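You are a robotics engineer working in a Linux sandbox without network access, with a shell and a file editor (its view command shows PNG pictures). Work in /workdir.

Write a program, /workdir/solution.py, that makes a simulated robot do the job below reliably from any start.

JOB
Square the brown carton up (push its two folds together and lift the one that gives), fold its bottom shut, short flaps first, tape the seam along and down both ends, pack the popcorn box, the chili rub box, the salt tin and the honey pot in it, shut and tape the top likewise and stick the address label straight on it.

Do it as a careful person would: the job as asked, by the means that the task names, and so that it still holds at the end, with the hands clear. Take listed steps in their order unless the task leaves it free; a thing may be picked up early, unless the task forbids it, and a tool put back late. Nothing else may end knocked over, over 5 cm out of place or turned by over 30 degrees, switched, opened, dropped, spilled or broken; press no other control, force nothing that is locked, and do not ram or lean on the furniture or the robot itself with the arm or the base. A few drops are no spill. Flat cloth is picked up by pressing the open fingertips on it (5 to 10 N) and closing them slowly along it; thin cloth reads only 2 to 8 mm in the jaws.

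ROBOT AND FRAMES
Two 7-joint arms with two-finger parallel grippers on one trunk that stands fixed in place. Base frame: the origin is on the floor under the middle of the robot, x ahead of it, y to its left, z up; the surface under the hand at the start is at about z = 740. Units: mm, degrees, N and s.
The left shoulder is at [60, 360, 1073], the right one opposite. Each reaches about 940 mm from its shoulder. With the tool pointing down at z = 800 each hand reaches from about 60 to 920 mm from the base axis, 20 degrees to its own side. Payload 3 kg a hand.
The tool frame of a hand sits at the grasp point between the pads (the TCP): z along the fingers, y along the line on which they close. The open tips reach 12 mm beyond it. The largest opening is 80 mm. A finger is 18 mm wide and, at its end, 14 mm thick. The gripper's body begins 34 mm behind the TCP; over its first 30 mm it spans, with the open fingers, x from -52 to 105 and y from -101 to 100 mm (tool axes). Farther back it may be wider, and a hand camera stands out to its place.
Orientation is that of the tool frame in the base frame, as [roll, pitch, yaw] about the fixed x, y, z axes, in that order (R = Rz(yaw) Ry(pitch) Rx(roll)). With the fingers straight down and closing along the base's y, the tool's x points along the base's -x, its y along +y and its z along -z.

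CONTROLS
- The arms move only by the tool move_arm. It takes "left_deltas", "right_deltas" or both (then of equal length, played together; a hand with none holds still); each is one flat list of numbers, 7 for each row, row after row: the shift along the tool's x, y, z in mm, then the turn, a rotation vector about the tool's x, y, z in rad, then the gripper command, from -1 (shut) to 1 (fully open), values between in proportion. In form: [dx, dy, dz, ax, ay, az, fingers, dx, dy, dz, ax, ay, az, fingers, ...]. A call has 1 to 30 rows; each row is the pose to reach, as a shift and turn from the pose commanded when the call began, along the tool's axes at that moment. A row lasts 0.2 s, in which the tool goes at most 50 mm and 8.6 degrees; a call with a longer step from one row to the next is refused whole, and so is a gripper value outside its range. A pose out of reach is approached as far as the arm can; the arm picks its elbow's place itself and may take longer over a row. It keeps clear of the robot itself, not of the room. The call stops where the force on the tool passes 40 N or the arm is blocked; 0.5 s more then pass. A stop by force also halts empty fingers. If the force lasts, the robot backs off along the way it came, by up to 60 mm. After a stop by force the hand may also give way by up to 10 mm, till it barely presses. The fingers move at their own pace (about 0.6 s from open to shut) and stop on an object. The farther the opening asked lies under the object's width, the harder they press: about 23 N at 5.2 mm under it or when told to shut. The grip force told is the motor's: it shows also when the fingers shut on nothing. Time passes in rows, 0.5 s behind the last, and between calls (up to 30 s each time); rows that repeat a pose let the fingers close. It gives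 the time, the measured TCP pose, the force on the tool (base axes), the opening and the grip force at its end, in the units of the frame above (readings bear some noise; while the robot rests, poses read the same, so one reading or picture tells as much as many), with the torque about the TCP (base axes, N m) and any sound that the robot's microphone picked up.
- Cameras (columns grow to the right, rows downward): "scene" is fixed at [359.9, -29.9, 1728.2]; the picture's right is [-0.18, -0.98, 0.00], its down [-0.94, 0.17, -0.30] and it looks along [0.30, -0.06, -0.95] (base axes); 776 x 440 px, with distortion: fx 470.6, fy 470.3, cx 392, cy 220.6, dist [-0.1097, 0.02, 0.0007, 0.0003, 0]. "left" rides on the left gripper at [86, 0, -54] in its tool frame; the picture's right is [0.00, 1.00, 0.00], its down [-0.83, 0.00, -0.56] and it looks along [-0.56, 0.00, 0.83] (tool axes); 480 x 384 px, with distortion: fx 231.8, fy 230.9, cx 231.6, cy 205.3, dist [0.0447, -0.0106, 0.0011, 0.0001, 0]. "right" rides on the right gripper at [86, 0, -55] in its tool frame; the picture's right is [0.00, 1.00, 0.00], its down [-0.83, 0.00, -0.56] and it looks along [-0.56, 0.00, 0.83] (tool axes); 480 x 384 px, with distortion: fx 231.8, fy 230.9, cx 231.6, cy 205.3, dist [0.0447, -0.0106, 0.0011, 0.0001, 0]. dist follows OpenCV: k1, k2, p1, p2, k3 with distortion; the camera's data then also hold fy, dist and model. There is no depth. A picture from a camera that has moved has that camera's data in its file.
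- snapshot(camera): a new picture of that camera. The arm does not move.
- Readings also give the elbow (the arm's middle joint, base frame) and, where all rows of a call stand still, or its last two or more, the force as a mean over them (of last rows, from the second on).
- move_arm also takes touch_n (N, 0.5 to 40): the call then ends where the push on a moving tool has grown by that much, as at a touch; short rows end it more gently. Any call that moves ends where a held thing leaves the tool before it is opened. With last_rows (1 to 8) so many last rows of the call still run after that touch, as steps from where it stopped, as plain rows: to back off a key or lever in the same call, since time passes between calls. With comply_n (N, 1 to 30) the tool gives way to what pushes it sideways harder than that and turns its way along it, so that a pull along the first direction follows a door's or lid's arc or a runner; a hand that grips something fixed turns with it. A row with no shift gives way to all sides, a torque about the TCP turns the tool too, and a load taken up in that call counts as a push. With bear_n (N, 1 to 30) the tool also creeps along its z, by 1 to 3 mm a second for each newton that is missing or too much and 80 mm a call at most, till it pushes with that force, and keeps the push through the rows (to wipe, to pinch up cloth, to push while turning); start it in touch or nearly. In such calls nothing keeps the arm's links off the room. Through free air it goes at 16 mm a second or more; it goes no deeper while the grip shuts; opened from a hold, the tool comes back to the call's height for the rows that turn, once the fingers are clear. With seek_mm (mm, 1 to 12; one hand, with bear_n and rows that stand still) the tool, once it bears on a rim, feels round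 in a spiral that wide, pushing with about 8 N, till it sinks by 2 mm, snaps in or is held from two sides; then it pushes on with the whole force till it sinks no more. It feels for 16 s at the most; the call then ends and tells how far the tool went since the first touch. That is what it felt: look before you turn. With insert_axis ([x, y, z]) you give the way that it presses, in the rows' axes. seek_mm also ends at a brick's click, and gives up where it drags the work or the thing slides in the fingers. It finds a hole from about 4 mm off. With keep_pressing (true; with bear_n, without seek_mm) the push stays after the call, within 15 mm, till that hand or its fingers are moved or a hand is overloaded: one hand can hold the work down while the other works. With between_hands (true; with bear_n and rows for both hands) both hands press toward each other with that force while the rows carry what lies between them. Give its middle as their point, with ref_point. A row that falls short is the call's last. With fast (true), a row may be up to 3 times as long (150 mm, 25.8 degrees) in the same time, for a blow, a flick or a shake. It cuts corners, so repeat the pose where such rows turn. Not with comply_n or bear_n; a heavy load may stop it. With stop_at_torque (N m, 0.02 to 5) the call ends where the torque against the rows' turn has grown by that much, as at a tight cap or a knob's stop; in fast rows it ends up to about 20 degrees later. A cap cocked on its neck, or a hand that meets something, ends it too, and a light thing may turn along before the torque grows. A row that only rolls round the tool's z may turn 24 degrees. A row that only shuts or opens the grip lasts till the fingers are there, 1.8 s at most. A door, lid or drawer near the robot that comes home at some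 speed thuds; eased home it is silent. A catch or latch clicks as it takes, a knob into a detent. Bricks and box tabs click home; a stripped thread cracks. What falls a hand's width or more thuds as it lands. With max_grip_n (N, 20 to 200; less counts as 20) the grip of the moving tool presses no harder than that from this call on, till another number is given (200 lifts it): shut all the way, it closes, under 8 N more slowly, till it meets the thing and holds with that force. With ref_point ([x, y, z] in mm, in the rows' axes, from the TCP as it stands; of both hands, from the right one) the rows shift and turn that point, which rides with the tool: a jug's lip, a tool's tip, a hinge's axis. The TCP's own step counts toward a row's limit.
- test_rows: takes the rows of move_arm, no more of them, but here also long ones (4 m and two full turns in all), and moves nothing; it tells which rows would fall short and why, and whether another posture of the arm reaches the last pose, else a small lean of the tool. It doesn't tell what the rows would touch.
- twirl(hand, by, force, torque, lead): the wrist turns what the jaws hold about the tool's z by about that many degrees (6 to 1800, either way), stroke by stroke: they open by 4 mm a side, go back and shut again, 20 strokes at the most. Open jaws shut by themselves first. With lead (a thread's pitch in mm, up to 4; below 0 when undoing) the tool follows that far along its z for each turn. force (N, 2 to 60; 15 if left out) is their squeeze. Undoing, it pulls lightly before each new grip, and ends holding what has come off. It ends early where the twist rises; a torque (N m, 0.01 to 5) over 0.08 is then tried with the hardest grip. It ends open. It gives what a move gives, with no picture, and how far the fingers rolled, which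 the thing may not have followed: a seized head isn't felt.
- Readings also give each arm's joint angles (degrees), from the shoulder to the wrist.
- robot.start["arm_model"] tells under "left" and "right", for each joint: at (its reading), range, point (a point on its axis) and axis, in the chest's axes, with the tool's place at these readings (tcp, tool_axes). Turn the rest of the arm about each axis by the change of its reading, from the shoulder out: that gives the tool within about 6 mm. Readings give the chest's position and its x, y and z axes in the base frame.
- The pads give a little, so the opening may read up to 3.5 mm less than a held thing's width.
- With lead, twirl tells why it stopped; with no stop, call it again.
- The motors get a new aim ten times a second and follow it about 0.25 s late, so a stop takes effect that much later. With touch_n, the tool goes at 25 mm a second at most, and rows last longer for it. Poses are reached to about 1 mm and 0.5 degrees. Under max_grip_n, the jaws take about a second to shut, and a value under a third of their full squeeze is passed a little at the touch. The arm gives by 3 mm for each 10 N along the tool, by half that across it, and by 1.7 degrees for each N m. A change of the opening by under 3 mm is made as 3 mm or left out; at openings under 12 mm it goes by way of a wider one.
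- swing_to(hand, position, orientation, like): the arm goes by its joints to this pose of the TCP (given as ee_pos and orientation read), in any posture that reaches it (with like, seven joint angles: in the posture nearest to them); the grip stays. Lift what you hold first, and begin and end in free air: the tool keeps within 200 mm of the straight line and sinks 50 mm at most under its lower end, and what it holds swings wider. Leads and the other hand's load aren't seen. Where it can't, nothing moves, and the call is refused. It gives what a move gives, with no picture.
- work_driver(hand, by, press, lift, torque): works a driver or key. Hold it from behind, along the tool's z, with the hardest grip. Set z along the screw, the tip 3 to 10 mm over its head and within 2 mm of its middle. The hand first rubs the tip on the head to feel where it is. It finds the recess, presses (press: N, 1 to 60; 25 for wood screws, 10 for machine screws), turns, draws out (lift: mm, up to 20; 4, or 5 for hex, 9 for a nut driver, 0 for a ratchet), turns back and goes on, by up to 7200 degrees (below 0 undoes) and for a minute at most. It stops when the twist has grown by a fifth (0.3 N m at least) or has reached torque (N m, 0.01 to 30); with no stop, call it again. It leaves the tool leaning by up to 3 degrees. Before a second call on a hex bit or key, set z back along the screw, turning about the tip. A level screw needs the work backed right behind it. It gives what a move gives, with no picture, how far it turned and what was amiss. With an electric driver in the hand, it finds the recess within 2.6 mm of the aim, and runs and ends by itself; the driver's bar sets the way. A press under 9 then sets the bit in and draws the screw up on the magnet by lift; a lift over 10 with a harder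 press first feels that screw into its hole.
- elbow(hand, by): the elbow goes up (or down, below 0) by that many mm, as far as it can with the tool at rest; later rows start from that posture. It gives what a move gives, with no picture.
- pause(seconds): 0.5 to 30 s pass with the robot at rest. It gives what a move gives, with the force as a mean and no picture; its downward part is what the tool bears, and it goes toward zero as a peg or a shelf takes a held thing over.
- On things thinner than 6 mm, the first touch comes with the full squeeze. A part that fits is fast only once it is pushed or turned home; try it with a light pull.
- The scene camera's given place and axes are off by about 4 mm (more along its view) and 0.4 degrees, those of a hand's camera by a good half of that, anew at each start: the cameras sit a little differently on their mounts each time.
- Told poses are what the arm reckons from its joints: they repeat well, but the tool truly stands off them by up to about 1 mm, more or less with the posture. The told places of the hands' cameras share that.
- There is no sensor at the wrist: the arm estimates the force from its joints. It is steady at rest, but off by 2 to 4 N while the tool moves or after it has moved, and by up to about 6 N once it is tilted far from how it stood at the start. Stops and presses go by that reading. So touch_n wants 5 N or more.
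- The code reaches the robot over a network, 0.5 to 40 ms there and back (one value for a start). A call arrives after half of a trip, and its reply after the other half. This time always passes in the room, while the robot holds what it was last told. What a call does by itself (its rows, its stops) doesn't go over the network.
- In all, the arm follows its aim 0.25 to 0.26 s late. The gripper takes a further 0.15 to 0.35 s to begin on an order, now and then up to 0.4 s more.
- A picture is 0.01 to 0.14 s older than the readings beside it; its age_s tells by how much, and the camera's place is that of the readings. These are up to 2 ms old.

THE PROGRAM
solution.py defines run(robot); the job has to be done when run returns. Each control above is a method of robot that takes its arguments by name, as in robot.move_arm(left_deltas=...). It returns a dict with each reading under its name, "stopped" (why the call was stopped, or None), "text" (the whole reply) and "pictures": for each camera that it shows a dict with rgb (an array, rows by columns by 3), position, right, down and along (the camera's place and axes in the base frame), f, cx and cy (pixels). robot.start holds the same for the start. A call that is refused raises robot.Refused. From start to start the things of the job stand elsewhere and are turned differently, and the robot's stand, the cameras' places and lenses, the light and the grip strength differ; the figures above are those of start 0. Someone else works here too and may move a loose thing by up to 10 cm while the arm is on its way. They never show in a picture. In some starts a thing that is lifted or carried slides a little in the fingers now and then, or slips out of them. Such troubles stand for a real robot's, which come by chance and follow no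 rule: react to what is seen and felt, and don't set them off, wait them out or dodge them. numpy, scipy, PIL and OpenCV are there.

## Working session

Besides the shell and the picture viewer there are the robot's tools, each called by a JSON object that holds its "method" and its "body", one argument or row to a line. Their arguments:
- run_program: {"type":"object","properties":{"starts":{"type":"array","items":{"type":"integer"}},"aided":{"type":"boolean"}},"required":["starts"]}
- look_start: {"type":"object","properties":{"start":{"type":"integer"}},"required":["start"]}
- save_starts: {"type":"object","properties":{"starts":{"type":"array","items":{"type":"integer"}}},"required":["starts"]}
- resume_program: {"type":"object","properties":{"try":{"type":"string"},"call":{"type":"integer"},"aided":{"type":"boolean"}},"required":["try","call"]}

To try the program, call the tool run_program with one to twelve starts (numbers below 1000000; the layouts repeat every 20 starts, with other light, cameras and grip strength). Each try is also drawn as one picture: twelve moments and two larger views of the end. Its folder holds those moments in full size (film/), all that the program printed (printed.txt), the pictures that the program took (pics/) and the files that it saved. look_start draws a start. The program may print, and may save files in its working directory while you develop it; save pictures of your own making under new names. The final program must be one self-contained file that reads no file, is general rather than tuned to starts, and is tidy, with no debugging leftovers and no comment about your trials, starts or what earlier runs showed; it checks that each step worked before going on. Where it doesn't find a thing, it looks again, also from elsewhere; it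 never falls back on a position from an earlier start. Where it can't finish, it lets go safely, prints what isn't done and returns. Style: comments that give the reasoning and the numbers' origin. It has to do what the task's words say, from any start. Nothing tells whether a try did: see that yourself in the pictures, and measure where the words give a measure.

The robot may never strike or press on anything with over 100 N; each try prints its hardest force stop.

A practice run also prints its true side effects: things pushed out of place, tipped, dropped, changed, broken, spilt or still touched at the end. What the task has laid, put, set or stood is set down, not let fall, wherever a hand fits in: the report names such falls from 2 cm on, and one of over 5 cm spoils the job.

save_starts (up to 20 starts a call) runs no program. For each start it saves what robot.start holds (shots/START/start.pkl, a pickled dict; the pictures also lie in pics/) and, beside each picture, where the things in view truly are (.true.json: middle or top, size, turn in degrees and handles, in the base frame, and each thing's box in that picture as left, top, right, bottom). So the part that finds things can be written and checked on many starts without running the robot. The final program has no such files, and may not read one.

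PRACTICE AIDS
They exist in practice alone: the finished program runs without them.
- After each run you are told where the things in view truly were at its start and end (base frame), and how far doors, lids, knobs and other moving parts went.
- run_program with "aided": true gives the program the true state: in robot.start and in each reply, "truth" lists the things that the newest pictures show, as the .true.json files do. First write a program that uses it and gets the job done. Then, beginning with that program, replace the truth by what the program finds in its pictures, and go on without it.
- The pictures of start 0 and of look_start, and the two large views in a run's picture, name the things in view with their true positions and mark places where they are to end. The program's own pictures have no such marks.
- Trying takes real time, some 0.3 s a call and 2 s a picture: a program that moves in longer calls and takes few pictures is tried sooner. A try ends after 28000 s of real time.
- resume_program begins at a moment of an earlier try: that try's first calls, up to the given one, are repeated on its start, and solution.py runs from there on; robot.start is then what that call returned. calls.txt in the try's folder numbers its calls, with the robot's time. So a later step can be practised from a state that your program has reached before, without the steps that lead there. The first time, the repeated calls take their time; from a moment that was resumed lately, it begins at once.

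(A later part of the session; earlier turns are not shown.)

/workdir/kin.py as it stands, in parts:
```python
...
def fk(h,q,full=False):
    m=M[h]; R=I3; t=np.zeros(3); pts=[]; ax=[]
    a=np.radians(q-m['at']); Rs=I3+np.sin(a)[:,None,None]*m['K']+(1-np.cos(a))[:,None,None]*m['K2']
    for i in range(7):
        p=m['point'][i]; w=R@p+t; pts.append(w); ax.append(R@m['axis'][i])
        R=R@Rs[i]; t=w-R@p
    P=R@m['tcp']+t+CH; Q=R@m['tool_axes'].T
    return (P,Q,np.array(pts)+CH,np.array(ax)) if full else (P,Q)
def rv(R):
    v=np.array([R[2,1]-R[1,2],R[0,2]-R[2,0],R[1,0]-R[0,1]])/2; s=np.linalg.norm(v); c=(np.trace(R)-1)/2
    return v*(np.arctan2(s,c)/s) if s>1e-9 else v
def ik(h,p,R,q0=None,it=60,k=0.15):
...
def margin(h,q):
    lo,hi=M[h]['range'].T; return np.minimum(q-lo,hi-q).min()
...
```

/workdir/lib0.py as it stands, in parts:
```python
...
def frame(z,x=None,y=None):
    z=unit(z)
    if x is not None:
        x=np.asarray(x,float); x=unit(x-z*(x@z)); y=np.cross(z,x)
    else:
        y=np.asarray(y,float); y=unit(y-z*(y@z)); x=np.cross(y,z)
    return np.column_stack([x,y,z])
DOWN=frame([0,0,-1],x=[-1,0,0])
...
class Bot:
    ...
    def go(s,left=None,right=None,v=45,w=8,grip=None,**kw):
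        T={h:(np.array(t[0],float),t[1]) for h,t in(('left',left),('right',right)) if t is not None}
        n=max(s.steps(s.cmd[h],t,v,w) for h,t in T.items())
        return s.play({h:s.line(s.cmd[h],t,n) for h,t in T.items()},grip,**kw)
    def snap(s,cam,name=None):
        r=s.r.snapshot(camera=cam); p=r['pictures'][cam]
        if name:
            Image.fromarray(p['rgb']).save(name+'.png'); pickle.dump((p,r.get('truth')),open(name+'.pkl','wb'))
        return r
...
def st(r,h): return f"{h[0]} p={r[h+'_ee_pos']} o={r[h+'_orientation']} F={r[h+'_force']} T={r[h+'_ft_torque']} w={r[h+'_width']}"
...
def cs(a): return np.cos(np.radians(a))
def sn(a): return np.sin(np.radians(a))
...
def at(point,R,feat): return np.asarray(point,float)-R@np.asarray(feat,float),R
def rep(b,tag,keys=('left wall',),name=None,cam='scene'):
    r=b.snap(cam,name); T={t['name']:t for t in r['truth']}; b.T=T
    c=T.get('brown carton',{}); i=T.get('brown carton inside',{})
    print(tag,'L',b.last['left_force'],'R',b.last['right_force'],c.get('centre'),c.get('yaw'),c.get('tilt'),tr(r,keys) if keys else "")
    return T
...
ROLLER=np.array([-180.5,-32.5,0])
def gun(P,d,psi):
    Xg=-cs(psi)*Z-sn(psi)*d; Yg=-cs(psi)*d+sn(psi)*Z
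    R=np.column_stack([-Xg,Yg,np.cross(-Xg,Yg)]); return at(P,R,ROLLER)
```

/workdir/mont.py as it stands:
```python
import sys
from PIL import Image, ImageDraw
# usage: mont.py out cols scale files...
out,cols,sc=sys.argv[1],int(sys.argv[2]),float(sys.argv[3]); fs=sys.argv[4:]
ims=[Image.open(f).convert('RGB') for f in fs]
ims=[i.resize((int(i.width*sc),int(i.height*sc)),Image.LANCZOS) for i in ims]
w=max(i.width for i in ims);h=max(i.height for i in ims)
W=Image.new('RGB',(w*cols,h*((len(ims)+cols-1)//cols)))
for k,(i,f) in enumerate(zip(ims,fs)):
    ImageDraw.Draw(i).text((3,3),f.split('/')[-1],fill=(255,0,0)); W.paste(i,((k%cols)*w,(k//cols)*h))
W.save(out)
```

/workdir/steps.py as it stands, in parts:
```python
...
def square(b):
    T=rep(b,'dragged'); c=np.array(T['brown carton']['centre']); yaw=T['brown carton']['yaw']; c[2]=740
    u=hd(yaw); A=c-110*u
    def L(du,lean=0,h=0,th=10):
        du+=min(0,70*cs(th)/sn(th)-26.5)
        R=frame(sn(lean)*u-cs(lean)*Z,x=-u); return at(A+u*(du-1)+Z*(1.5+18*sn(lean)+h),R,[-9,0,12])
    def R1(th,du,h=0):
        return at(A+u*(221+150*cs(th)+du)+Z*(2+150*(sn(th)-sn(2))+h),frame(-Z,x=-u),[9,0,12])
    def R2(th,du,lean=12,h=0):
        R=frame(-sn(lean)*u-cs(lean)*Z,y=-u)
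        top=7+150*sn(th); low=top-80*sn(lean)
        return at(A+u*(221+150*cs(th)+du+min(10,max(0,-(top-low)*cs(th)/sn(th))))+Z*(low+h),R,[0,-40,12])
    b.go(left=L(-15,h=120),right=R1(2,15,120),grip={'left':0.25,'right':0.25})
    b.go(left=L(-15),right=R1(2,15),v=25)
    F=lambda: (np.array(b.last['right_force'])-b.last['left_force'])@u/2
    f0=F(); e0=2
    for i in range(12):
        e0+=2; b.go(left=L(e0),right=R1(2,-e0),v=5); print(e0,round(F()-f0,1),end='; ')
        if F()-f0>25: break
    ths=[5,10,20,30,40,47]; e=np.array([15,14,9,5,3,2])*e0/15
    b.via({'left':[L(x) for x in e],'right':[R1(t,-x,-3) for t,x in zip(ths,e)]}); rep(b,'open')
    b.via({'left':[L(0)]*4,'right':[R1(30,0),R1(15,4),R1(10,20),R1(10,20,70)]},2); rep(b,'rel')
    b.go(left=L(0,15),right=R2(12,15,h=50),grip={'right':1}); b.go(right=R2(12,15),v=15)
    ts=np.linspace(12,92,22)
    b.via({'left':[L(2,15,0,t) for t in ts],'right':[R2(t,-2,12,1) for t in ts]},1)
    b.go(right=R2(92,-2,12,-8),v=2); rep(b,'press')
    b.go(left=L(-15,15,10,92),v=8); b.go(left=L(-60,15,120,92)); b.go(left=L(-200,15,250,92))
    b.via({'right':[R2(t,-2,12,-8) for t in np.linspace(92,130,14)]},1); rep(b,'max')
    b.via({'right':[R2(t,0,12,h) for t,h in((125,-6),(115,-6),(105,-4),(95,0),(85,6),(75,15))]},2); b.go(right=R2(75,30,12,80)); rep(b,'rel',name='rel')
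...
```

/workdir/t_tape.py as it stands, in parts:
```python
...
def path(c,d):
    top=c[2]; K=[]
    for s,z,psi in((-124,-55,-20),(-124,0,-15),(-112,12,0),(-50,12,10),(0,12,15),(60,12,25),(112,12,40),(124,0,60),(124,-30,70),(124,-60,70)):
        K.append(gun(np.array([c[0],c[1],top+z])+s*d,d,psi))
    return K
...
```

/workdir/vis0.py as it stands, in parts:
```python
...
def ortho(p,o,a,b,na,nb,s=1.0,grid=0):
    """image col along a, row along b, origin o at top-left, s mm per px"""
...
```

```bash
cd /workdir; cat >> kin.py <<'E'
from scipy.spatial.transform import Slerp
def sim(h,poses,q,step=30):
    q=np.array(q,float); a=fk(h,q); out=[]
    for b in poses:
        n=int(max(1,np.linalg.norm(b[0]-a[0])/step,np.degrees(np.linalg.norm(rv(b[1]@a[1].T)))/6)); sl=Slerp([0,1],Rot.from_matrix([a[1],b[1]])); w=999; E=0; q4=999
        for t in np.linspace(0,1,n+1)[1:]:
            q,e=ik(h,a[0]+(b[0]-a[0])*t,sl(t).as_matrix(),q,it=8); w=min(w,margin(h,q)); E=max(E,e); q4=min(q4,q[3])
        out.append(f'm{w:.0f} e{E:.0f} q4>{q4:.0f} {np.round(q).astype(int).tolist()}'); a=b
    return out
E
cat > t1.py <<'E'
from lib0 import *; import kin
c=np.array([619,-191,924.]); d=-X
G=lambda s,z,psi: gun(c+d*s+Z*z,d,psi)
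q0=[-38,21,5,101,-2,58,-33]
for mid in([520,-450,1150],[560,-380,1180]):
  print(*kin.sim('right',[(np.array([520,-560,1100.]),DOWN),(np.array(mid,float),G(0,0,0)[1]),G(-150,60,-10),G(-124,-55,-10),G(-112,12,0),G(0,12,15),G(112,12,40),G(124,-55,70)],q0),sep='\n'); print()
E
python3 t1.py; sed -n '170,186p' runs/036_start14/calls.txt
```

```text
m49 e0 q4>106 [-33, -9, 9, 125, 2, 64, -25]
m53 e0 q4>98 [-40, 10, 4, 116, 66, 118, 48]
m35 e0 q4>56 [-11, 52, 16, 56, 78, 88, 84]
m40 e0 q4>62 [-13, 52, 16, 69, 78, 86, 70]
m54 e0 q4>77 [-16, 37, 17, 84, 80, 87, 61]
m53 e0 q4>92 [-23, 11, 19, 121, 85, 91, 34]
m18 e0 q4>128 [-25, -17, 17, 156, 87, 99, 0]
m8 e0 q4>159 [-26, -2, 17, 166, 82, 93, -54]

m49 e0 q4>106 [-33, -9, 9, 125, 2, 64, -25]
m53 e0 q4>96 [-36, 7, 9, 117, 73, 112, 53]
m35 e0 q4>56 [-12, 52, 17, 56, 77, 87, 84]
m40 e0 q4>62 [-13, 52, 16, 69, 77, 86, 70]
m54 e0 q4>77 [-16, 38, 18, 84, 80, 86, 61]
m53 e0 q4>92 [-23, 11, 20, 121, 85, 90, 34]
m18 e0 q4>128 [-26, -18, 18, 156, 87, 100, 0]
m8 e0 q4>159 [-27, -2, 18, 166, 82, 93, -54]

170 252.8 s snapshot
171 253.5 s move_arm
172 253.5 s snapshot
173 254.3 s move_arm
174 254.3 s snapshot
175 255.1 s move_arm
176 255.1 s snapshot
177 255.9 s move_arm
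178 255.9 s snapshot
179 258.6 s move_arm
180 259.4 s move_arm
181 259.4 s snapshot
182 259.6 s snapshot
183 260.5 s move_arm
184 260.5 s snapshot
```

```bash
cd /workdir; cat > solution.py <<'E'
import sys; sys.path.insert(0,'/workdir')
from steps import *
def run(robot):
    b=Bot(robot); b.last=robot.pause(seconds=0.5); b.g={'left':1,'right':-1}
    c=np.array([619.5,-191,924.]); d=-X
    def L(s,h,lean=20): return at(c+d*s+Z*h,frame(-Z*cs(lean)-d*sn(lean),x=d),[9,0,12])
    for h in(-8,-10,-12):
        b.go(left=L(85,h),v=5); T=rep(b,f'h{h}',('front b','back b')); 
    G=lambda s,z,psi: gun(c+d*s+Z*z,d,psi)
    b.via({'right':[(np.array([520,-560,1100.]),DOWN),(np.array([520,-450,1150.]),G(0,0,0)[1]),G(-100,100,-10),G(-145,40,-10)]}); print(q(b),st(b.last,'right')); b.snap('left','l0'); b.snap('right','r0')
    b.go(right=G(-135,-55,-10),v=20); b.snap('scene','s0')
    def pr(t): print(t,'R',b.last['right_force'],b.last['right_ft_torque'],b.last['right_width'],'L',b.last['left_force'])
    for s in(-130,-128,-126,-124,-122,-120,-118):
        b.go(right=G(s,-55,-10),v=2); pr(s)
    rep(b,'touch',('left wall',),name='s1')
    for z in(-45,-30,-15,-5):
        b.go(right=G(-119,z,-10),v=3); pr(z)
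    b.go(right=G(-122,5,-10),v=3); pr('c'); b.go(right=G(-122,30,-10),v=3); pr('up'); b.snap('left','l1'); rep(b,'up',('left wall',),name='s2')
E
```

```text
(no output)
```

{"method": "resume_program", "body": {
  "try": "036_start14",
  "call": 177,
  "aided": true
}}

```text
start 14: the program ran to its end; ended at 286 s after 29 calls; force stops 0; side effects: parcel back bottom is still touched; parcel front bottom is still touched; parcel gun is still touched; picture: runs/037_start14/film.png
truly, at the start (base frame, mm): brown carton middle [629.0, -185.0, 742.0], turned -90.0 degrees; popcorn box middle [700.0, 32.0, 771.0], turned -90.0 degrees; brown carton inside top [581.0, -185.0, 818.0], turned -90.0 degrees; chili rub box middle [700.0, 138.0, 768.0], turned -90.0 degrees; salt tin middle [796.0, 35.0, 772.0], turned -90.0 degrees; honey pot middle [796.0, 135.0, 775.0], turned -90.0 degrees; address label middle [537.0, 60.0, 815.0], turned -90.0 degrees; brown carton back wall middle [629.0, -335.0, 751.0], turned to 178.0 degrees (shut 90.0, open 0.0); brown carton back bottom flap middle [537.0, -335.0, 751.0], turned to 0.0 degrees (shut 90.0, open 0.0); brown carton back top flap middle [720.0, -335.0, 751.0], turned to 0.0 degrees (shut 90.0, open 0.0); brown carton front bottom flap middle [537.0, -185.0, 742.0], turned to 0.0 degrees (shut 90.0, open 0.0); label feeder middle [563.0, 60.0, 777.0], turned -90.0 degrees; brown carton left bottom flap middle [541.0, -150.0, 748.0], turned to 0.0 degrees (shut 90.0, open 0.0); brown carton left wall middle [629.0, -150.0, 748.0], turned to 2.0 degrees (shut 90.0, open 0.0); brown carton front top flap middle [720.0, -185.0, 742.0], turned to 0.0 degrees (shut 90.0, open 0.0); red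 tape gun middle [659.0, -559.0, 769.0], turned 0.0 degrees
truly, at the end (base frame, mm): brown carton middle [618.0, -268.0, 869.0], turned 0.0 degrees; popcorn box middle [700.0, 32.0, 771.0], turned -90.0 degrees; brown carton inside top [618.0, -192.0, 916.0], turned 0.0 degrees; chili rub box middle [700.0, 138.0, 768.0], turned -90.0 degrees; salt tin middle [796.0, 35.0, 772.0], turned -90.0 degrees; honey pot middle [796.0, 135.0, 775.0], turned -90.0 degrees; address label middle [537.0, 60.0, 815.0], turned -90.0 degrees; brown carton left bottom flap middle [546.0, -192.0, 918.0], turned to 90.0 degrees (shut 90.0, open 0.0); red tape gun middle [816.0, -191.0, 1081.0], turned -179.0 degrees; brown carton left wall middle [508.0, -191.0, 869.0], turned to 89.0 degrees (shut 90.0, open 0.0); brown carton front bottom flap middle [618.0, -230.0, 922.0], turned to 90.3 degrees (shut 90.0, open 0.0); brown carton back bottom flap middle [621.0, -153.0, 922.0], turned to 90.3 degrees (shut 90.0, open 0.0); brown carton back wall middle [621.0, -115.0, 869.0], turned to 91.0 degrees (shut 90.0, open 0.0); brown carton right bottom flap middle [693.0, -191.0, 918.0], turned to 90.0 degrees (shut 90.0, open 0.0); brown carton left top flap middle [508.0, -191.0, 781.0], turned to -0.0 degrees (shut 90.0, open 0.0); brown carton back top flap middle [621.0, -115.0, 778.0], turned to 0.7 degrees (shut 90.0, open 0.0)
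truly, parts that move: brown carton back wall turns from 90 (shut) to 0 (open) degrees: 178 at the start, 90.9 to 178 on the way, 91 at the end; brown carton back bottom flap turns from 90 (shut) to 0 (open) degrees: 0 at the start, 0 to 90.3 on the way, 90.3 at the end; brown carton back top flap turns from 90 (shut) to 0 (open) degrees: 0 at the start, 0 to 1 on the way, 0.7 at the end; brown carton front bottom flap turns from 90 (shut) to 0 (open) degrees: 0 at the start, 0 to 90.3 on the way, 90.3 at the end; brown carton left bottom flap turns from 90 (shut) to 0 (open) degrees: 0 at the start, 0 to 90 on the way, 90 at the end; brown carton left wall turns from 90 (shut) to 0 (open) degrees: 2 at the start, 2 to 89.1 on the way, 89 at the end; brown carton front top flap turns from 90 (shut) to 0 (open) degrees: 0 at the start, 0 to 1.2 on the way, 1.2 at the end; brown carton right bottom flap turns from 90 (shut) to 0 (open) degrees: 87.8 at the start, 87.8 to 90 on the way, 90 at the end
h-8 L [-2.6, -2.0, 21.6] R [-2.5, -2.3, -2.4] [618.0, -268.0, 869.0] 0.0 90 C front bottom flap:90.3; C back bottom flap:90.3
h-10 L [-3.0, -1.2, 25.2] R [-2.6, -2.2, -2.2] [618.0, -268.0, 869.0] 0.0 90 C front bottom flap:90.3; C back bottom flap:90.3
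h-12 L [-3.5, -0.4, 28.4] R [-2.7, -2.2, -2.4] [618.0, -268.0, 869.0] 0.0 90 C front bottom flap:90.3; C back bottom flap:90.3
('qL', [63, 35, -14, 93, -13, 40, 61], 'qR', [-12, 52, 18, 58, 76, 87, 82]) r p=[829.0, -190.6, 1134.0] o=[-89.9, -80.1, -0.1] F=[0.5, -1.2, -3.5] T=[-0.38, 0.2, -0.33] w=21.9
-130 R [1.3, -0.6, -5.4] [-0.08, 0.32, -0.15] 21.9 L [-3.4, -1.1, 28.6]
-128 R [0.9, -0.2, -5.7] [0.02, 0.25, -0.28] 21.9 L [-3.2, -1.1, 28.7]
-126 R [2.3, 1.3, -4.9] [-0.09, 0.02, -0.27] 21.9 L [-3.2, -1.3, 28.3]
-124 R [3.5, 0.2, -4.4] [-0.15, -0.17, -0.34] 21.9 L [-3.2, -1.7, 28.1]
-122 R [4.2, -0.6, -4.9] [-0.06, -0.41, -0.4] 21.9 L [-3.4, -1.3, 28.3]
-120 R [6.6, -0.6, -6.8] [0.15, -0.69, -0.28] 21.9 L [-3.7, -1.2, 28.9]
-118 R [7.5, -0.8, -5.2] [-0.01, -0.77, -0.3] 21.9 L [-3.6, -1.2, 28.4]
touch L [-3.6, -1.2, 28.4] R [7.5, -0.8, -5.2] [618.0, -268.0, 869.0] 0.0 90 C left wall:89.0
-45 R [6.0, 0.2, -6.8] [0.03, -0.64, -0.41] 21.9 L [-3.4, -1.4, 28.4]
-30 R [7.1, -0.8, -7.0] [0.04, -0.6, -0.34] 21.9 L [-3.7, -1.1, 28.7]
-15 R [5.4, 0.0, -6.2] [-0.08, -0.54, -0.42] 21.9 L [-3.3, -1.2, 28.5]
-5 R [4.6, 0.3, -5.9] [-0.21, -0.58, -0.52] 21.9 L [-3.4, -1.1, 28.5]
c R [1.8, -0.2, -5.5] [-0.09, 0.04, -0.47] 21.9 L [-2.9, -1.6, 28.3]
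up R [0.5, -0.6, -5.1] [-0.12, 0.24, -0.43] 21.9 L [-3.0, -1.4, 28.1]
up L [-3.0, -1.4, 28.1] R [0.5, -0.6, -5.1] [618.0, -268.0, 869.0] 0.0 90 C left wall:89.0
```

```bash
cd /workdir; python3 mont.py v/m1.png 2 1 runs/037_start14/{l0,l1,s1,s2}.png
```

```text
(no output)
```

View /workdir/v/m1.png

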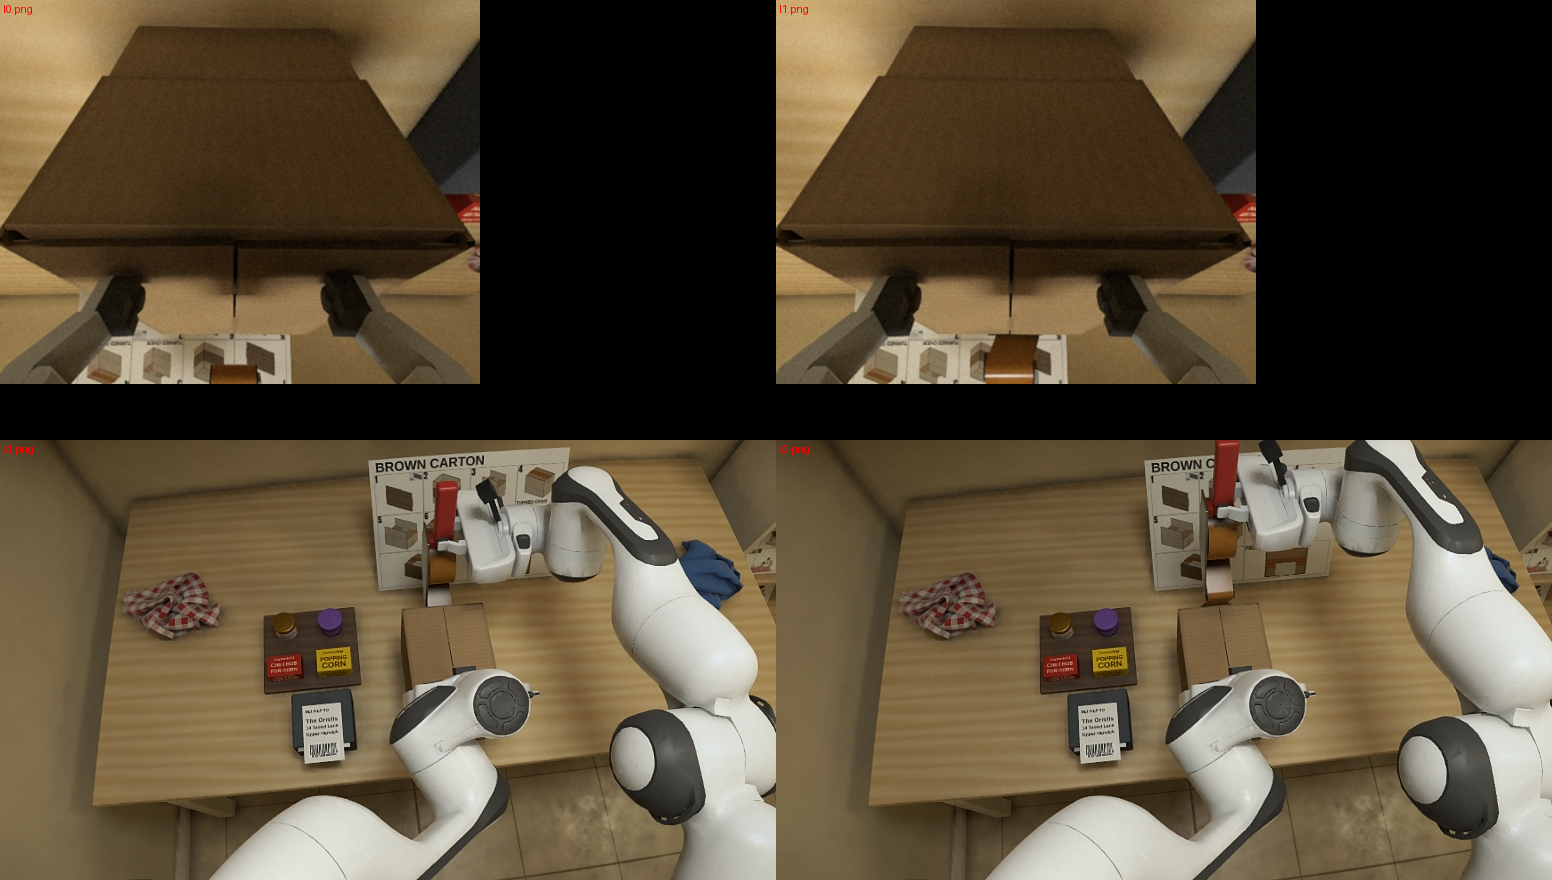

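```bash
cd /workdir; tail -1 runs/037_start14/calls.txt; cat > solution.py <<'E'
import sys; sys.path.insert(0,'/workdir')
from steps import *
def run(robot):
    b=Bot(robot); b.last=robot.pause(seconds=0.5); b.g={'left':1,'right':-1}
    c=np.array([619.5,-191,924.]); d=-X; n=Y
    def L(s,h,lean=20): return at(c+d*s+Z*h,frame(-Z*cs(lean)-d*sn(lean),x=d),[9,0,12])
    def L2(h,lean=30,y=60): return at(c+n*y+Z*h,frame(-Z*cs(lean)-n*sn(lean),x=n),[9,0,12])
    b.cmd['left']=L(85,-12)
    G=lambda s,z,psi: gun(c+d*s+Z*z,d,psi)
    def pr(t): print(t,'R',b.last['right_force'],b.last['right_ft_torque'],b.last['right_width'],'L',b.last['left_force'])
    b.go(right=G(-112,20,-5),v=4); pr('a')
    for z in(14,11,8): b.go(right=G(-104,z,0),v=3); pr(z)
    b.snap('left','l0')
    for s in(-60,-20,20): b.go(right=G(s,8,0),v=6); pr(s)
    rep(b,'mid',('front b','back b'),name='s0'); b.snap('left','l1')
    b.go(left=L(85,20),v=4); pr('lift'); rep(b,'lift',('front b','back b'));  b.snap('left','l2')
    b.go(left=L(150,100)); p,R=L2(80); b.go(left=(p+n*60+d*60,R)); b.go(left=L2(25)); b.go(left=L2(-8),v=5); pr('L2'); print(q(b));  b.snap('left','l3')
    for s,psi in((60,10),(108,30)): b.go(right=G(s,8,psi),v=6,w=2); pr(s)
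    for s,z,psi in((118,6,42),(123,-3,55),(121,-25,66),(121,-55,68)): b.go(right=G(s,z,psi),v=4,w=2); pr((s,z))
    rep(b,'end',('front b','back b'),name='s1'); print(q(b))
E
```

```text
206 285.6 s snapshot
```

{"method": "resume_program", "body": {
  "try": "037_start14",
  "call": 206,
  "aided": true
}}

```text
start 14: the program ran to its end; ended at 329 s after 26 calls; force stops 0; side effects: parcel back bottom is still touched; parcel gun is still touched; picture: runs/038_start14/film.png
truly, at the start (base frame, mm): brown carton middle [629.0, -185.0, 742.0], turned -90.0 degrees; popcorn box middle [700.0, 32.0, 771.0], turned -90.0 degrees; brown carton inside top [581.0, -185.0, 818.0], turned -90.0 degrees; chili rub box middle [700.0, 138.0, 768.0], turned -90.0 degrees; salt tin middle [796.0, 35.0, 772.0], turned -90.0 degrees; honey pot middle [796.0, 135.0, 775.0], turned -90.0 degrees; address label middle [537.0, 60.0, 815.0], turned -90.0 degrees; brown carton back wall middle [629.0, -335.0, 751.0], turned to 178.0 degrees (shut 90.0, open 0.0); brown carton back bottom flap middle [537.0, -335.0, 751.0], turned to 0.0 degrees (shut 90.0, open 0.0); brown carton back top flap middle [720.0, -335.0, 751.0], turned to 0.0 degrees (shut 90.0, open 0.0); brown carton front bottom flap middle [537.0, -185.0, 742.0], turned to 0.0 degrees (shut 90.0, open 0.0); label feeder middle [563.0, 60.0, 777.0], turned -90.0 degrees; brown carton left bottom flap middle [541.0, -150.0, 748.0], turned to 0.0 degrees (shut 90.0, open 0.0); brown carton left wall middle [629.0, -150.0, 748.0], turned to 2.0 degrees (shut 90.0, open 0.0); brown carton front top flap middle [720.0, -185.0, 742.0], turned to 0.0 degrees (shut 90.0, open 0.0); red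 tape gun middle [659.0, -559.0, 769.0], turned 0.0 degrees
truly, at the end (base frame, mm): brown carton middle [632.0, -265.0, 869.0], turned 2.0 degrees; popcorn box middle [700.0, 32.0, 771.0], turned -90.0 degrees; brown carton inside top [630.0, -188.0, 916.0], turned 2.0 degrees; chili rub box middle [700.0, 138.0, 768.0], turned -90.0 degrees; salt tin middle [796.0, 35.0, 772.0], turned -90.0 degrees; honey pot middle [796.0, 135.0, 775.0], turned -90.0 degrees; address label middle [537.0, 60.0, 815.0], turned -90.0 degrees; brown carton back bottom flap middle [629.0, -150.0, 922.0], turned to 90.3 degrees (shut 90.0, open 0.0); red tape gun middle [374.0, -190.0, 985.0], turned 0.0 degrees; brown carton back wall middle [628.0, -112.0, 869.0], turned to 90.4 degrees (shut 90.0, open 0.0); brown carton left bottom flap middle [557.0, -191.0, 918.0], turned to 90.4 degrees (shut 90.0, open 0.0); brown carton right bottom flap middle [704.0, -186.0, 918.0], turned to 90.5 degrees (shut 90.0, open 0.0); brown carton front bottom flap middle [631.0, -227.0, 922.0], turned to 90.3 degrees (shut 90.0, open 0.0); brown carton left wall middle [518.0, -192.0, 869.0], turned to 89.6 degrees (shut 90.0, open 0.0); brown carton right wall middle [742.0, -184.0, 869.0], turned to 89.5 degrees (shut 90.0, open 0.0); brown carton back top flap middle [628.0, -113.0, 777.0], turned to 2.3 degrees (shut 90.0, open 0.0)
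truly, parts that move: brown carton back wall turns from 90 (shut) to 0 (open) degrees: 178 at the start, 90.4 to 178 on the way, 90.4 at the end; brown carton back bottom flap turns from 90 (shut) to 0 (open) degrees: 0 at the start, 0 to 90.3 on the way, 90.3 at the end; brown carton back top flap turns from 90 (shut) to 0 (open) degrees: 0 at the start, 0 to 2.3 on the way, 2.3 at the end; brown carton front bottom flap turns from 90 (shut) to 0 (open) degrees: 0 at the start, 0 to 90.4 on the way, 90.3 at the end; brown carton left bottom flap turns from 90 (shut) to 0 (open) degrees: 0 at the start, 0 to 90.4 on the way, 90.4 at the end; brown carton left wall turns from 90 (shut) to 0 (open) degrees: 2 at the start, 2 to 89.6 on the way, 89.6 at the end; brown carton front top flap turns from 90 (shut) to 0 (open) degrees: 0 at the start, 0 to 0 on the way, 0 at the end; brown carton right bottom flap turns from 90 (shut) to 0 (open) degrees: 89.4 at the start, 89.4 to 90.5 on the way, 90.5 at the end
a R [2.4, -1.2, -4.5] [-0.2, 0.24, -0.11] 21.9 L [-2.8, -1.5, 28.2]
14 R [0.8, -1.6, -5.4] [-0.14, 0.33, -0.25] 21.9 L [-3.3, -1.2, 28.7]
11 R [1.3, -0.3, -0.9] [-0.2, 0.38, -0.21] 21.9 L [-2.3, -1.8, 28.0]
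8 R [1.9, -0.6, 6.2] [-0.28, 0.56, -0.19] 21.9 L [-2.4, -1.7, 27.9]
-60 R [2.0, -1.1, 7.8] [-0.23, 0.32, -0.37] 21.9 L [-2.1, -1.7, 27.7]
-20 R [3.6, -1.2, 9.4] [-0.12, 0.37, -0.13] 21.9 L [-2.1, -1.8, 27.8]
CLEAR 14 L24 R0 row 6/7
20 R [3.3, 0.1, 11.4] [-0.24, 0.43, -0.21] 21.9 L [-2.1, -1.7, 28.0]
mid L [-2.1, -1.7, 28.0] R [3.3, 0.1, 11.4] [618.0, -268.0, 869.0] 0.0 90 C front bottom flap:90.3; C back bottom flap:90.3
CLEAR 13 L24 R0 row 7/8
lift R [3.3, 0.2, 11.6] [-0.13, 0.54, -0.18] 21.9 L [0.2, -1.5, 0.3]
lift L [0.2, -1.5, 0.3] R [3.3, 0.2, 11.6] [618.0, -267.0, 869.0] 0.0 90 C front bottom flap:90.4; C back bottom flap:90.3
L2 R [2.4, -0.4, 10.6] [-0.29, 0.62, -0.29] 21.9 L [-5.2, -0.9, 22.6]
('qL', [27, 36, 14, 93, 28, 36, -74], 'qR', [-24, 16, 21, 115, 83, 89, 50])
60 R [2.7, -0.1, 11.9] [-0.13, -0.05, -0.27] 21.9 L [-4.0, -2.5, 22.0]
108 R [2.9, -1.1, 4.3] [-0.22, -0.54, -0.13] 22.1 L [-4.6, -1.7, 22.8]
(118, 6) R [-0.4, 1.8, 5.4] [-0.14, -0.36, -0.13] 22.1 L [-4.3, -2.0, 22.8]
(123, -3) R [-7.4, 0.9, 10.5] [-0.25, -0.29, -0.07] 22.1 L [-3.2, -2.5, 21.9]
(121, -25) R [-20.3, 0.2, 15.0] [-0.25, -0.89, -0.24] 24.6 L [7.7, -2.9, 19.9]
(121, -55) R [-24.6, -0.9, 17.5] [-0.33, -2.33, -0.47] 27.3 L [13.0, -3.5, 18.5]
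end L [13.0, -3.5, 18.5] R [-24.6, -0.9, 17.5] [632.0, -265.0, 869.0] 2.0 90 C back bottom flap:90.3; C front bottom flap:90.3
('qL', [27, 37, 13, 93, 28, 35, -74], 'qR', [-25, -3, 16, 166, 82, 94, -56])
```

```bash
cd /workdir; python3 mont.py v/m1.png 3 1 runs/038_start14/{l0,l1,l2,l3}.png; python3 mont.py v/m2.png 2 1 runs/038_start14/{s0,s1}.png; cat runs/038_start14/calls.txt | tail -27
```

```text
206 285.6 s snapshot
207 286.7 s pause
208 288.6 s move_arm
209 290.8 s move_arm
210 291.5 s move_arm
211 292.3 s move_arm
212 292.3 s snapshot
213 294.5 s move_arm
214 296.5 s move_arm
215 298.4 s move_arm
216 298.5 s snapshot
217 298.7 s snapshot
218 300.9 s move_arm
219 301.0 s snapshot
220 301.0 s snapshot
221 303.0 s move_arm
222 306.0 s move_arm
223 307.1 s move_arm
224 309.1 s move_arm
225 309.1 s snapshot
226 312.2 s move_arm
227 316.5 s move_arm
228 319.6 s move_arm
229 322.8 s move_arm
230 326.1 s move_arm
231 328.5 s move_arm
232 328.5 s snapshot
```

View /workdir/v/m1.png

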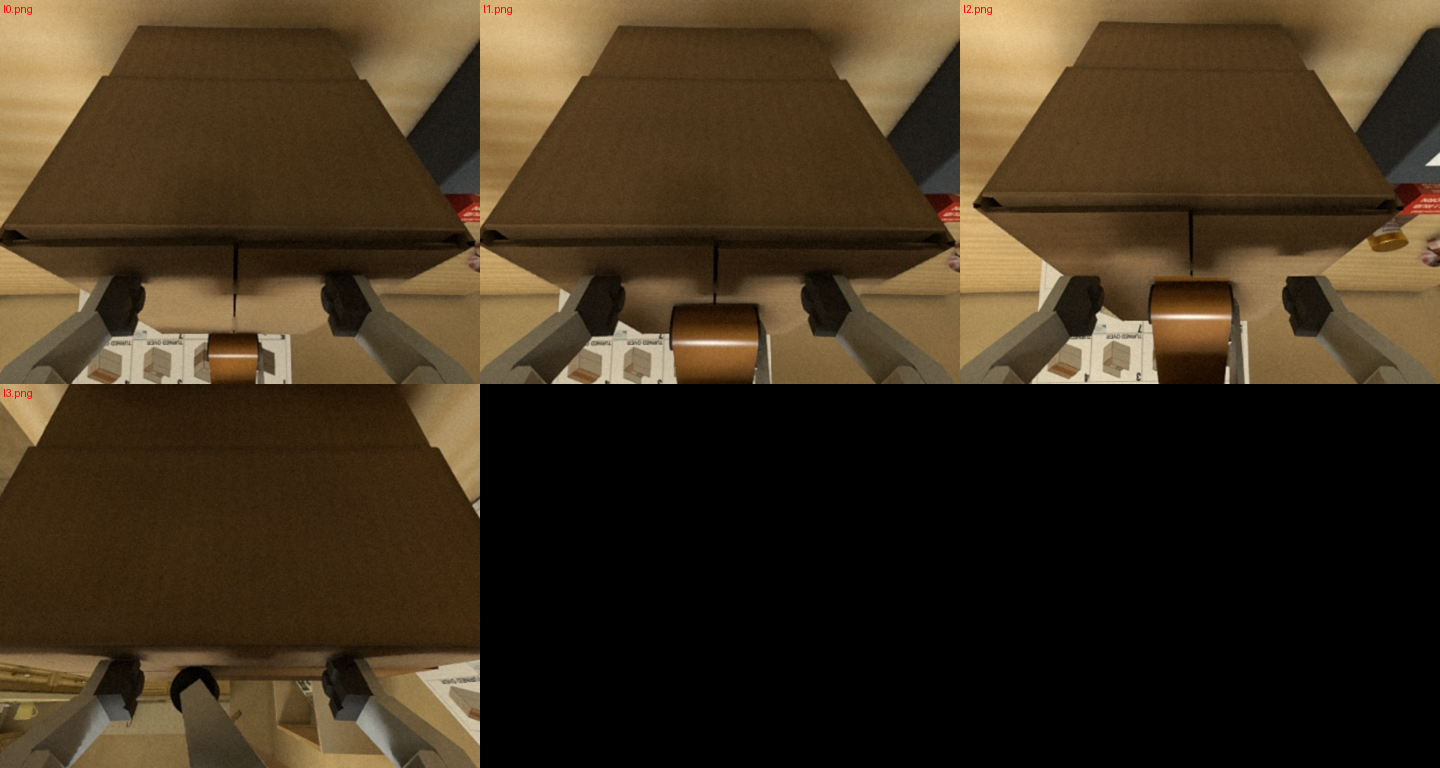

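View /workdir/v/m2.png

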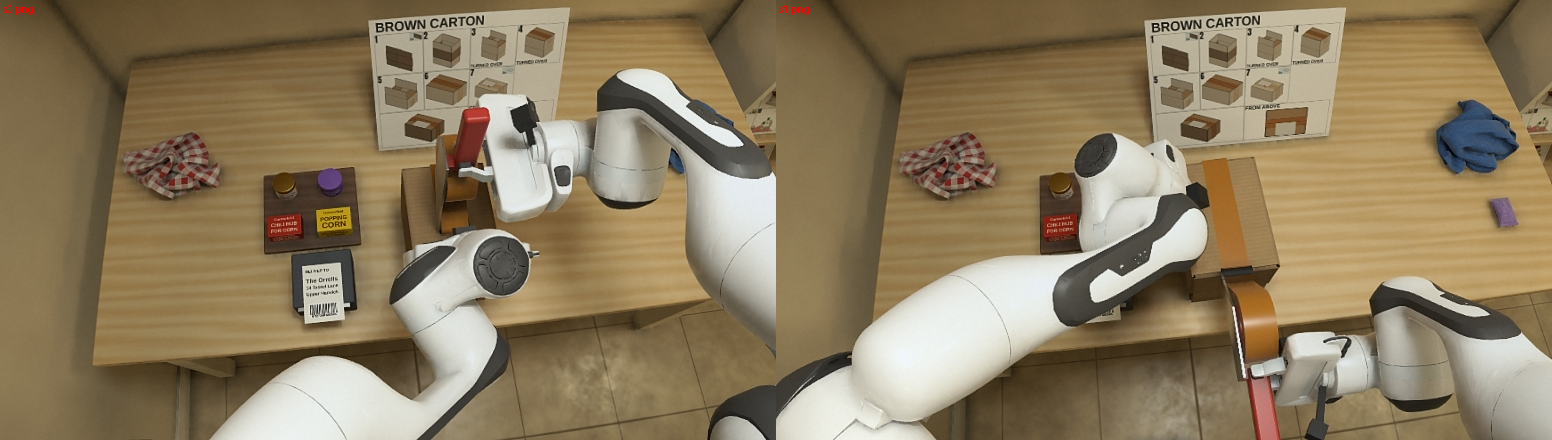

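```bash
cd /workdir; python3 - <<'E'
from vis0 import *
p,t=pickle.load(open('runs/038_start14/l3.pkl','rb')); print(np.round(p['position']),np.round(p['along'],2))
ims=[ortho(p,[599.5-50,-191+y,936+100],[1,0,0],[0,0,-1],150,130,0.2,10) for y in(27,0,-25)]
p,t=pickle.load(open('runs/004_start14/b_gun4.pkl','rb')); print(np.round(p['position']),np.round(p['along'],2))
Image.fromarray(np.hstack(ims)).save('v/m1.png')
E
cat runs/004_start14/solution.py | tail -25
```

```text
[619. -31. 942.] [-0.   -0.9  -0.43]
[ 605.   38. 1145.] [-0.03 -0.25 -0.97]
import sys; sys.path.insert(0,'/workdir')
from lib0 import *
def run(robot):
    b=Bot(robot)
    Rg=frame([0,0,-1],x=[-1,0,0])
    b.go(left=([550,250,1100],DOWN),right=([585,-577,900],Rg))
    b.go(right=([585,-577,769],Rg),v=25)
    r=b.grip('right',-1,6); print(st(r,'right'),r['right_finger_force'])
    b.snap('right','b_held0')
    r=b.go(right=([585,-577,900],Rg),v=25); r=robot.pause(seconds=1); print(st(r,'right'))
    print(tr(b.snap('right','b_held1'),['gun']))
    R2=rz(90)@Rg
    r=b.go(right=([600,-200,1000],R2),v=35,w=6); print(st(r,'right'))
    for i,(eye,at,up) in enumerate([([600,200,1050],[600,-50,1000],[0,0,1]),([600,150,900],[600,-50,1000],[0,0,1]),([480,110,1000],[600,-10,1000],[0,0,1]),([720,130,1000],[600,-10,1000],[0,0,1]),([600,30,1150],[600,0,1000],[0,-1,0])]):
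        try:
            r=b.go(left=b.lookpose(np.array(eye),at,up)); print(st(r,'left'))
            b.snap('left',f'b_gun{i}')
        except Exception as e: print(e)
    b.snap('scene','b_scene')
```

View /workdir/v/m1.png

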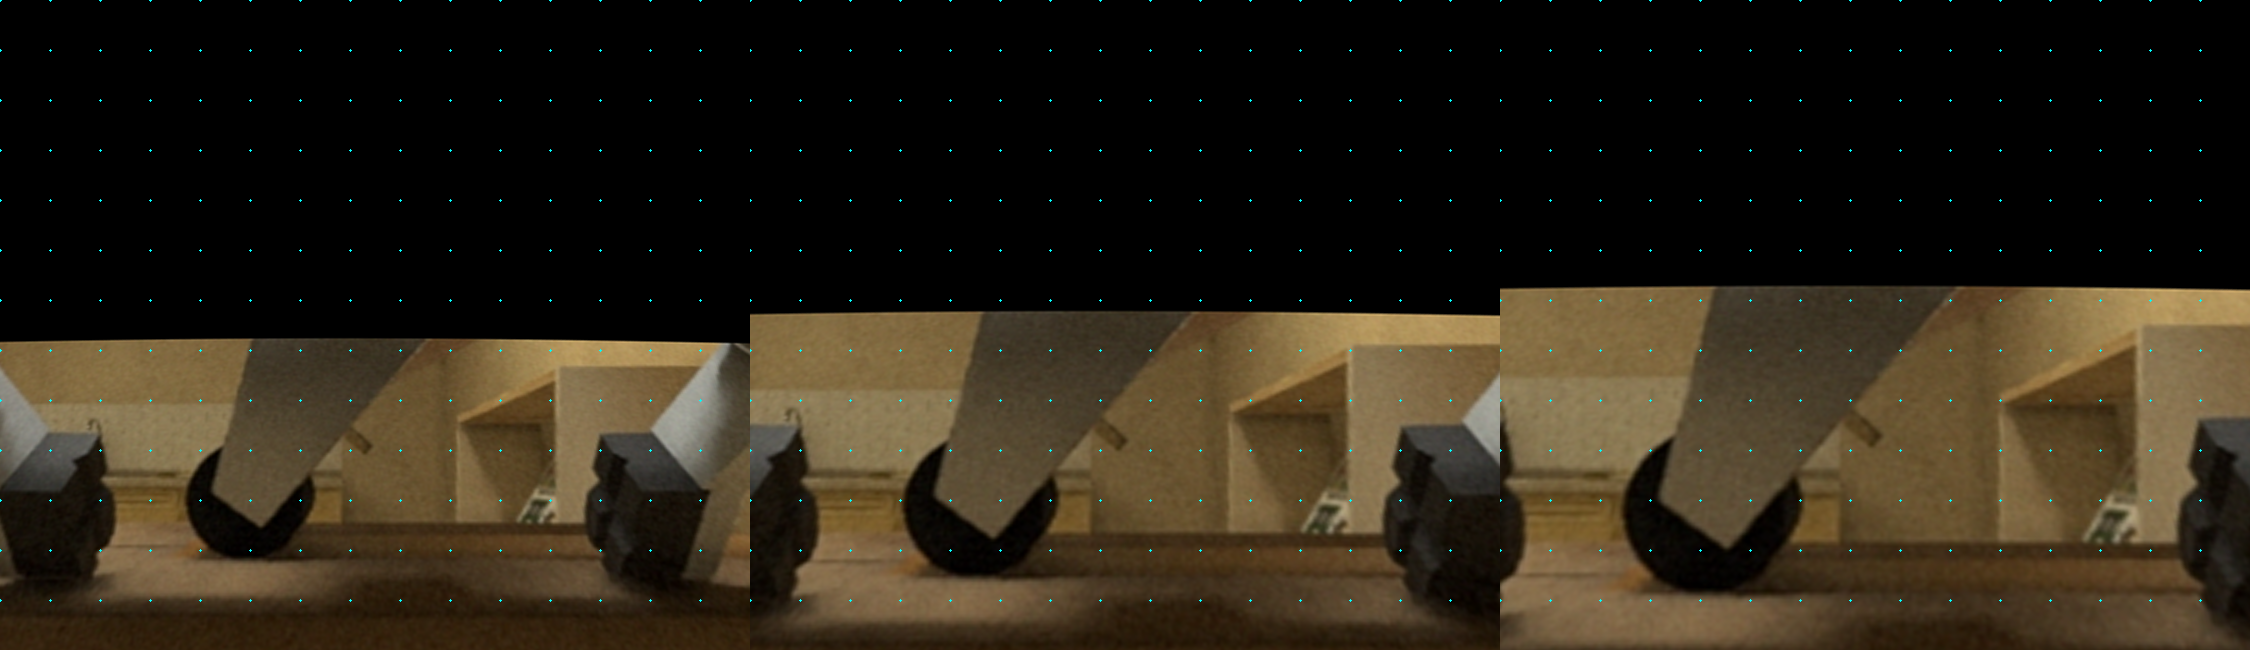

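```bash
cd /workdir
cat > solution.py <<'E'
import sys; sys.path.insert(0,'/workdir')
from steps import *
def run(robot):
    b=Bot(robot); b.last=robot.pause(seconds=0.5); b.g={'left':1,'right':-1}
    c=np.array([619.5,-191,924.]); d=-X; n=Y
    G=lambda s,z,psi: gun(c+d*s+Z*z,d,psi)
    def pr(t): print(t,'R',b.last['right_force'],b.last['right_ft_torque'],b.last['right_width'],'L',b.last['left_force'])
    for a in((100,9,10),(112,10,15),(122,10,15),(132,6,20),(135,0,40),(135,-5,60),(130,-8,62),(127,-8,62),(125,-8,62),(123,-8,62),(123,-20,62),(123,-35,62),(123,-55,62)): b.go(right=G(*a),v=4,w=3); pr(a)
    rep(b,'end',('front b','back b'),name='s1'); print(q(b))
E
```

```text
(no output)
```

{"method": "resume_program", "body": {
  "try": "038_start14",
  "call": 226,
  "aided": true
}}

```text
start 14: the program ran to its end; ended at 336 s after 15 calls; force stops 0; side effects: parcel back bottom is still touched; parcel gun is still touched; picture: runs/039_start14/film.png
truly, at the start (base frame, mm): brown carton middle [629.0, -185.0, 742.0], turned -90.0 degrees; popcorn box middle [700.0, 32.0, 771.0], turned -90.0 degrees; brown carton inside top [581.0, -185.0, 818.0], turned -90.0 degrees; chili rub box middle [700.0, 138.0, 768.0], turned -90.0 degrees; salt tin middle [796.0, 35.0, 772.0], turned -90.0 degrees; honey pot middle [796.0, 135.0, 775.0], turned -90.0 degrees; address label middle [537.0, 60.0, 815.0], turned -90.0 degrees; brown carton back wall middle [629.0, -335.0, 751.0], turned to 178.0 degrees (shut 90.0, open 0.0); brown carton back bottom flap middle [537.0, -335.0, 751.0], turned to 0.0 degrees (shut 90.0, open 0.0); brown carton back top flap middle [720.0, -335.0, 751.0], turned to 0.0 degrees (shut 90.0,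 open 0.0); brown carton front bottom flap middle [537.0, -185.0, 742.0], turned to 0.0 degrees (shut 90.0, open 0.0); label feeder middle [563.0, 60.0, 777.0], turned -90.0 degrees; brown carton left bottom flap middle [541.0, -150.0, 748.0], turned to 0.0 degrees (shut 90.0, open 0.0); brown carton left wall middle [629.0, -150.0, 748.0], turned to 2.0 degrees (shut 90.0, open 0.0); brown carton front top flap middle [720.0, -185.0, 742.0], turned to 0.0 degrees (shut 90.0, open 0.0); red tape gun middle [659.0, -559.0, 769.0], turned 0.0 degrees
truly, at the end (base frame, mm): brown carton middle [619.0, -269.0, 869.0], turned 0.0 degrees; brown carton inside top [619.0, -192.0, 916.0], turned 0.0 degrees; chili rub box middle [700.0, 138.0, 768.0], turned -90.0 degrees; honey pot middle [796.0, 135.0, 775.0], turned -90.0 degrees; address label middle [537.0, 60.0, 815.0], turned -90.0 degrees; brown carton back bottom flap middle [621.0, -154.0, 922.0], turned to 90.3 degrees (shut 90.0, open 0.0); red tape gun middle [392.0, -193.0, 976.0], turned 0.0 degrees; brown carton back wall middle [621.0, -115.0, 869.0], turned to 91.1 degrees (shut 90.0, open 0.0); brown carton right bottom flap middle [694.0, -192.0, 918.0], turned to 90.0 degrees (shut 90.0, open 0.0); brown carton left bottom flap middle [546.0, -193.0, 918.0], turned to 90.0 degrees (shut 90.0, open 0.0); brown carton front bottom flap middle [619.0, -231.0, 922.0], turned to 90.3 degrees (shut 90.0, open 0.0); brown carton right wall middle [732.0, -192.0, 869.0], turned to 88.9 degrees (shut 90.0, open 0.0); brown carton left wall middle [508.0, -192.0, 869.0], turned to 88.9 degrees (shut 90.0, open 0.0); brown carton back top flap middle [621.0, -115.0, 778.0], turned to 0.0 degrees (shut 90.0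, open 0.0); brown carton left top flap middle [508.0, -192.0, 781.0], turned to -0.0 degrees (shut 90.0, open 0.0); label feeder middle [563.0, 60.0, 777.0], turned -90.0 degrees
truly, parts that move: brown carton back wall turns from 90 (shut) to 0 (open) degrees: 178 at the start, 91 to 178 on the way, 91.1 at the end; brown carton back bottom flap turns from 90 (shut) to 0 (open) degrees: 0 at the start, 0 to 90.4 on the way, 90.3 at the end; brown carton back top flap turns from 90 (shut) to 0 (open) degrees: 0 at the start, -0.1 to 1.5 on the way, 0 at the end; brown carton front bottom flap turns from 90 (shut) to 0 (open) degrees: 0 at the start, 0 to 90.4 on the way, 90.3 at the end; brown carton left bottom flap turns from 90 (shut) to 0 (open) degrees: 0 at the start, 0 to 90.4 on the way, 90 at the end; brown carton left wall turns from 90 (shut) to 0 (open) degrees: 2 at the start, 2 to 89 on the way, 88.9 at the end; brown carton front top flap turns from 90 (shut) to 0 (open) degrees: 0 at the start, 0 to 0 on the way, 0 at the end; brown carton right bottom flap turns from 90 (shut) to 0 (open) degrees: 90 at the start, 90 to 90.5 on the way, 90 at the end
(100, 9, 10) R [5.2, 0.6, 17.6] [-0.04, -0.18, -0.04] 21.9 L [-4.1, -2.3, 22.2]
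(112, 10, 15) R [-1.6, 0.2, -0.9] [-0.34, 0.57, -0.39] 21.9 L [-4.7, -1.7, 22.8]
(122, 10, 15) R [2.5, -1.6, -4.1] [-0.26, 0.4, -0.24] 21.9 L [-4.9, -1.6, 23.0]
(132, 6, 20) R [2.1, -0.2, -5.2] [0.04, 0.38, -0.09] 21.9 L [-4.1, -2.1, 22.4]
(135, 0, 40) R [2.2, -0.5, -5.5] [0.02, 0.48, -0.09] 21.9 L [-4.9, -1.8, 23.0]
(135, -5, 60) R [0.5, -1.1, -3.6] [-0.31, 0.44, -0.44] 21.9 L [-3.7, -2.6, 22.0]
(130, -8, 62) R [0.6, -0.3, -3.5] [-0.35, 0.39, -0.26] 21.9 L [-4.6, -2.0, 23.0]
(127, -8, 62) R [0.6, -1.1, -4.3] [-0.29, 0.38, -0.29] 21.9 L [-4.5, -2.1, 23.0]
(125, -8, 62) R [-0.1, 0.2, -4.2] [-0.27, 0.4, -0.39] 21.9 L [-4.2, -2.4, 22.8]
(123, -8, 62) R [-1.0, -0.3, -5.8] [-0.09, 0.42, -0.5] 21.9 L [-4.5, -2.0, 22.9]
(123, -20, 62) R [0.8, 0.2, -5.1] [-0.05, 0.49, -0.28] 21.9 L [-4.1, -2.3, 22.4]
(123, -35, 62) R [-1.3, 0.2, -2.7] [-0.3, 0.39, -0.37] 21.9 L [-4.2, -2.3, 22.6]
(123, -55, 62) R [1.4, -0.2, -5.0] [-0.06, 0.45, -0.14] 21.9 L [-3.4, -2.5, 22.1]
end L [-3.4, -2.5, 22.1] R [1.4, -0.2, -5.0] [619.0, -269.0, 869.0] 0.0 90 C back bottom flap:90.3; C front bottom flap:90.3
('qL', [27, 36, 14, 93, 28, 36, -74], 'qR', [-24, -6, 16, 165, 82, 94, -41])
```

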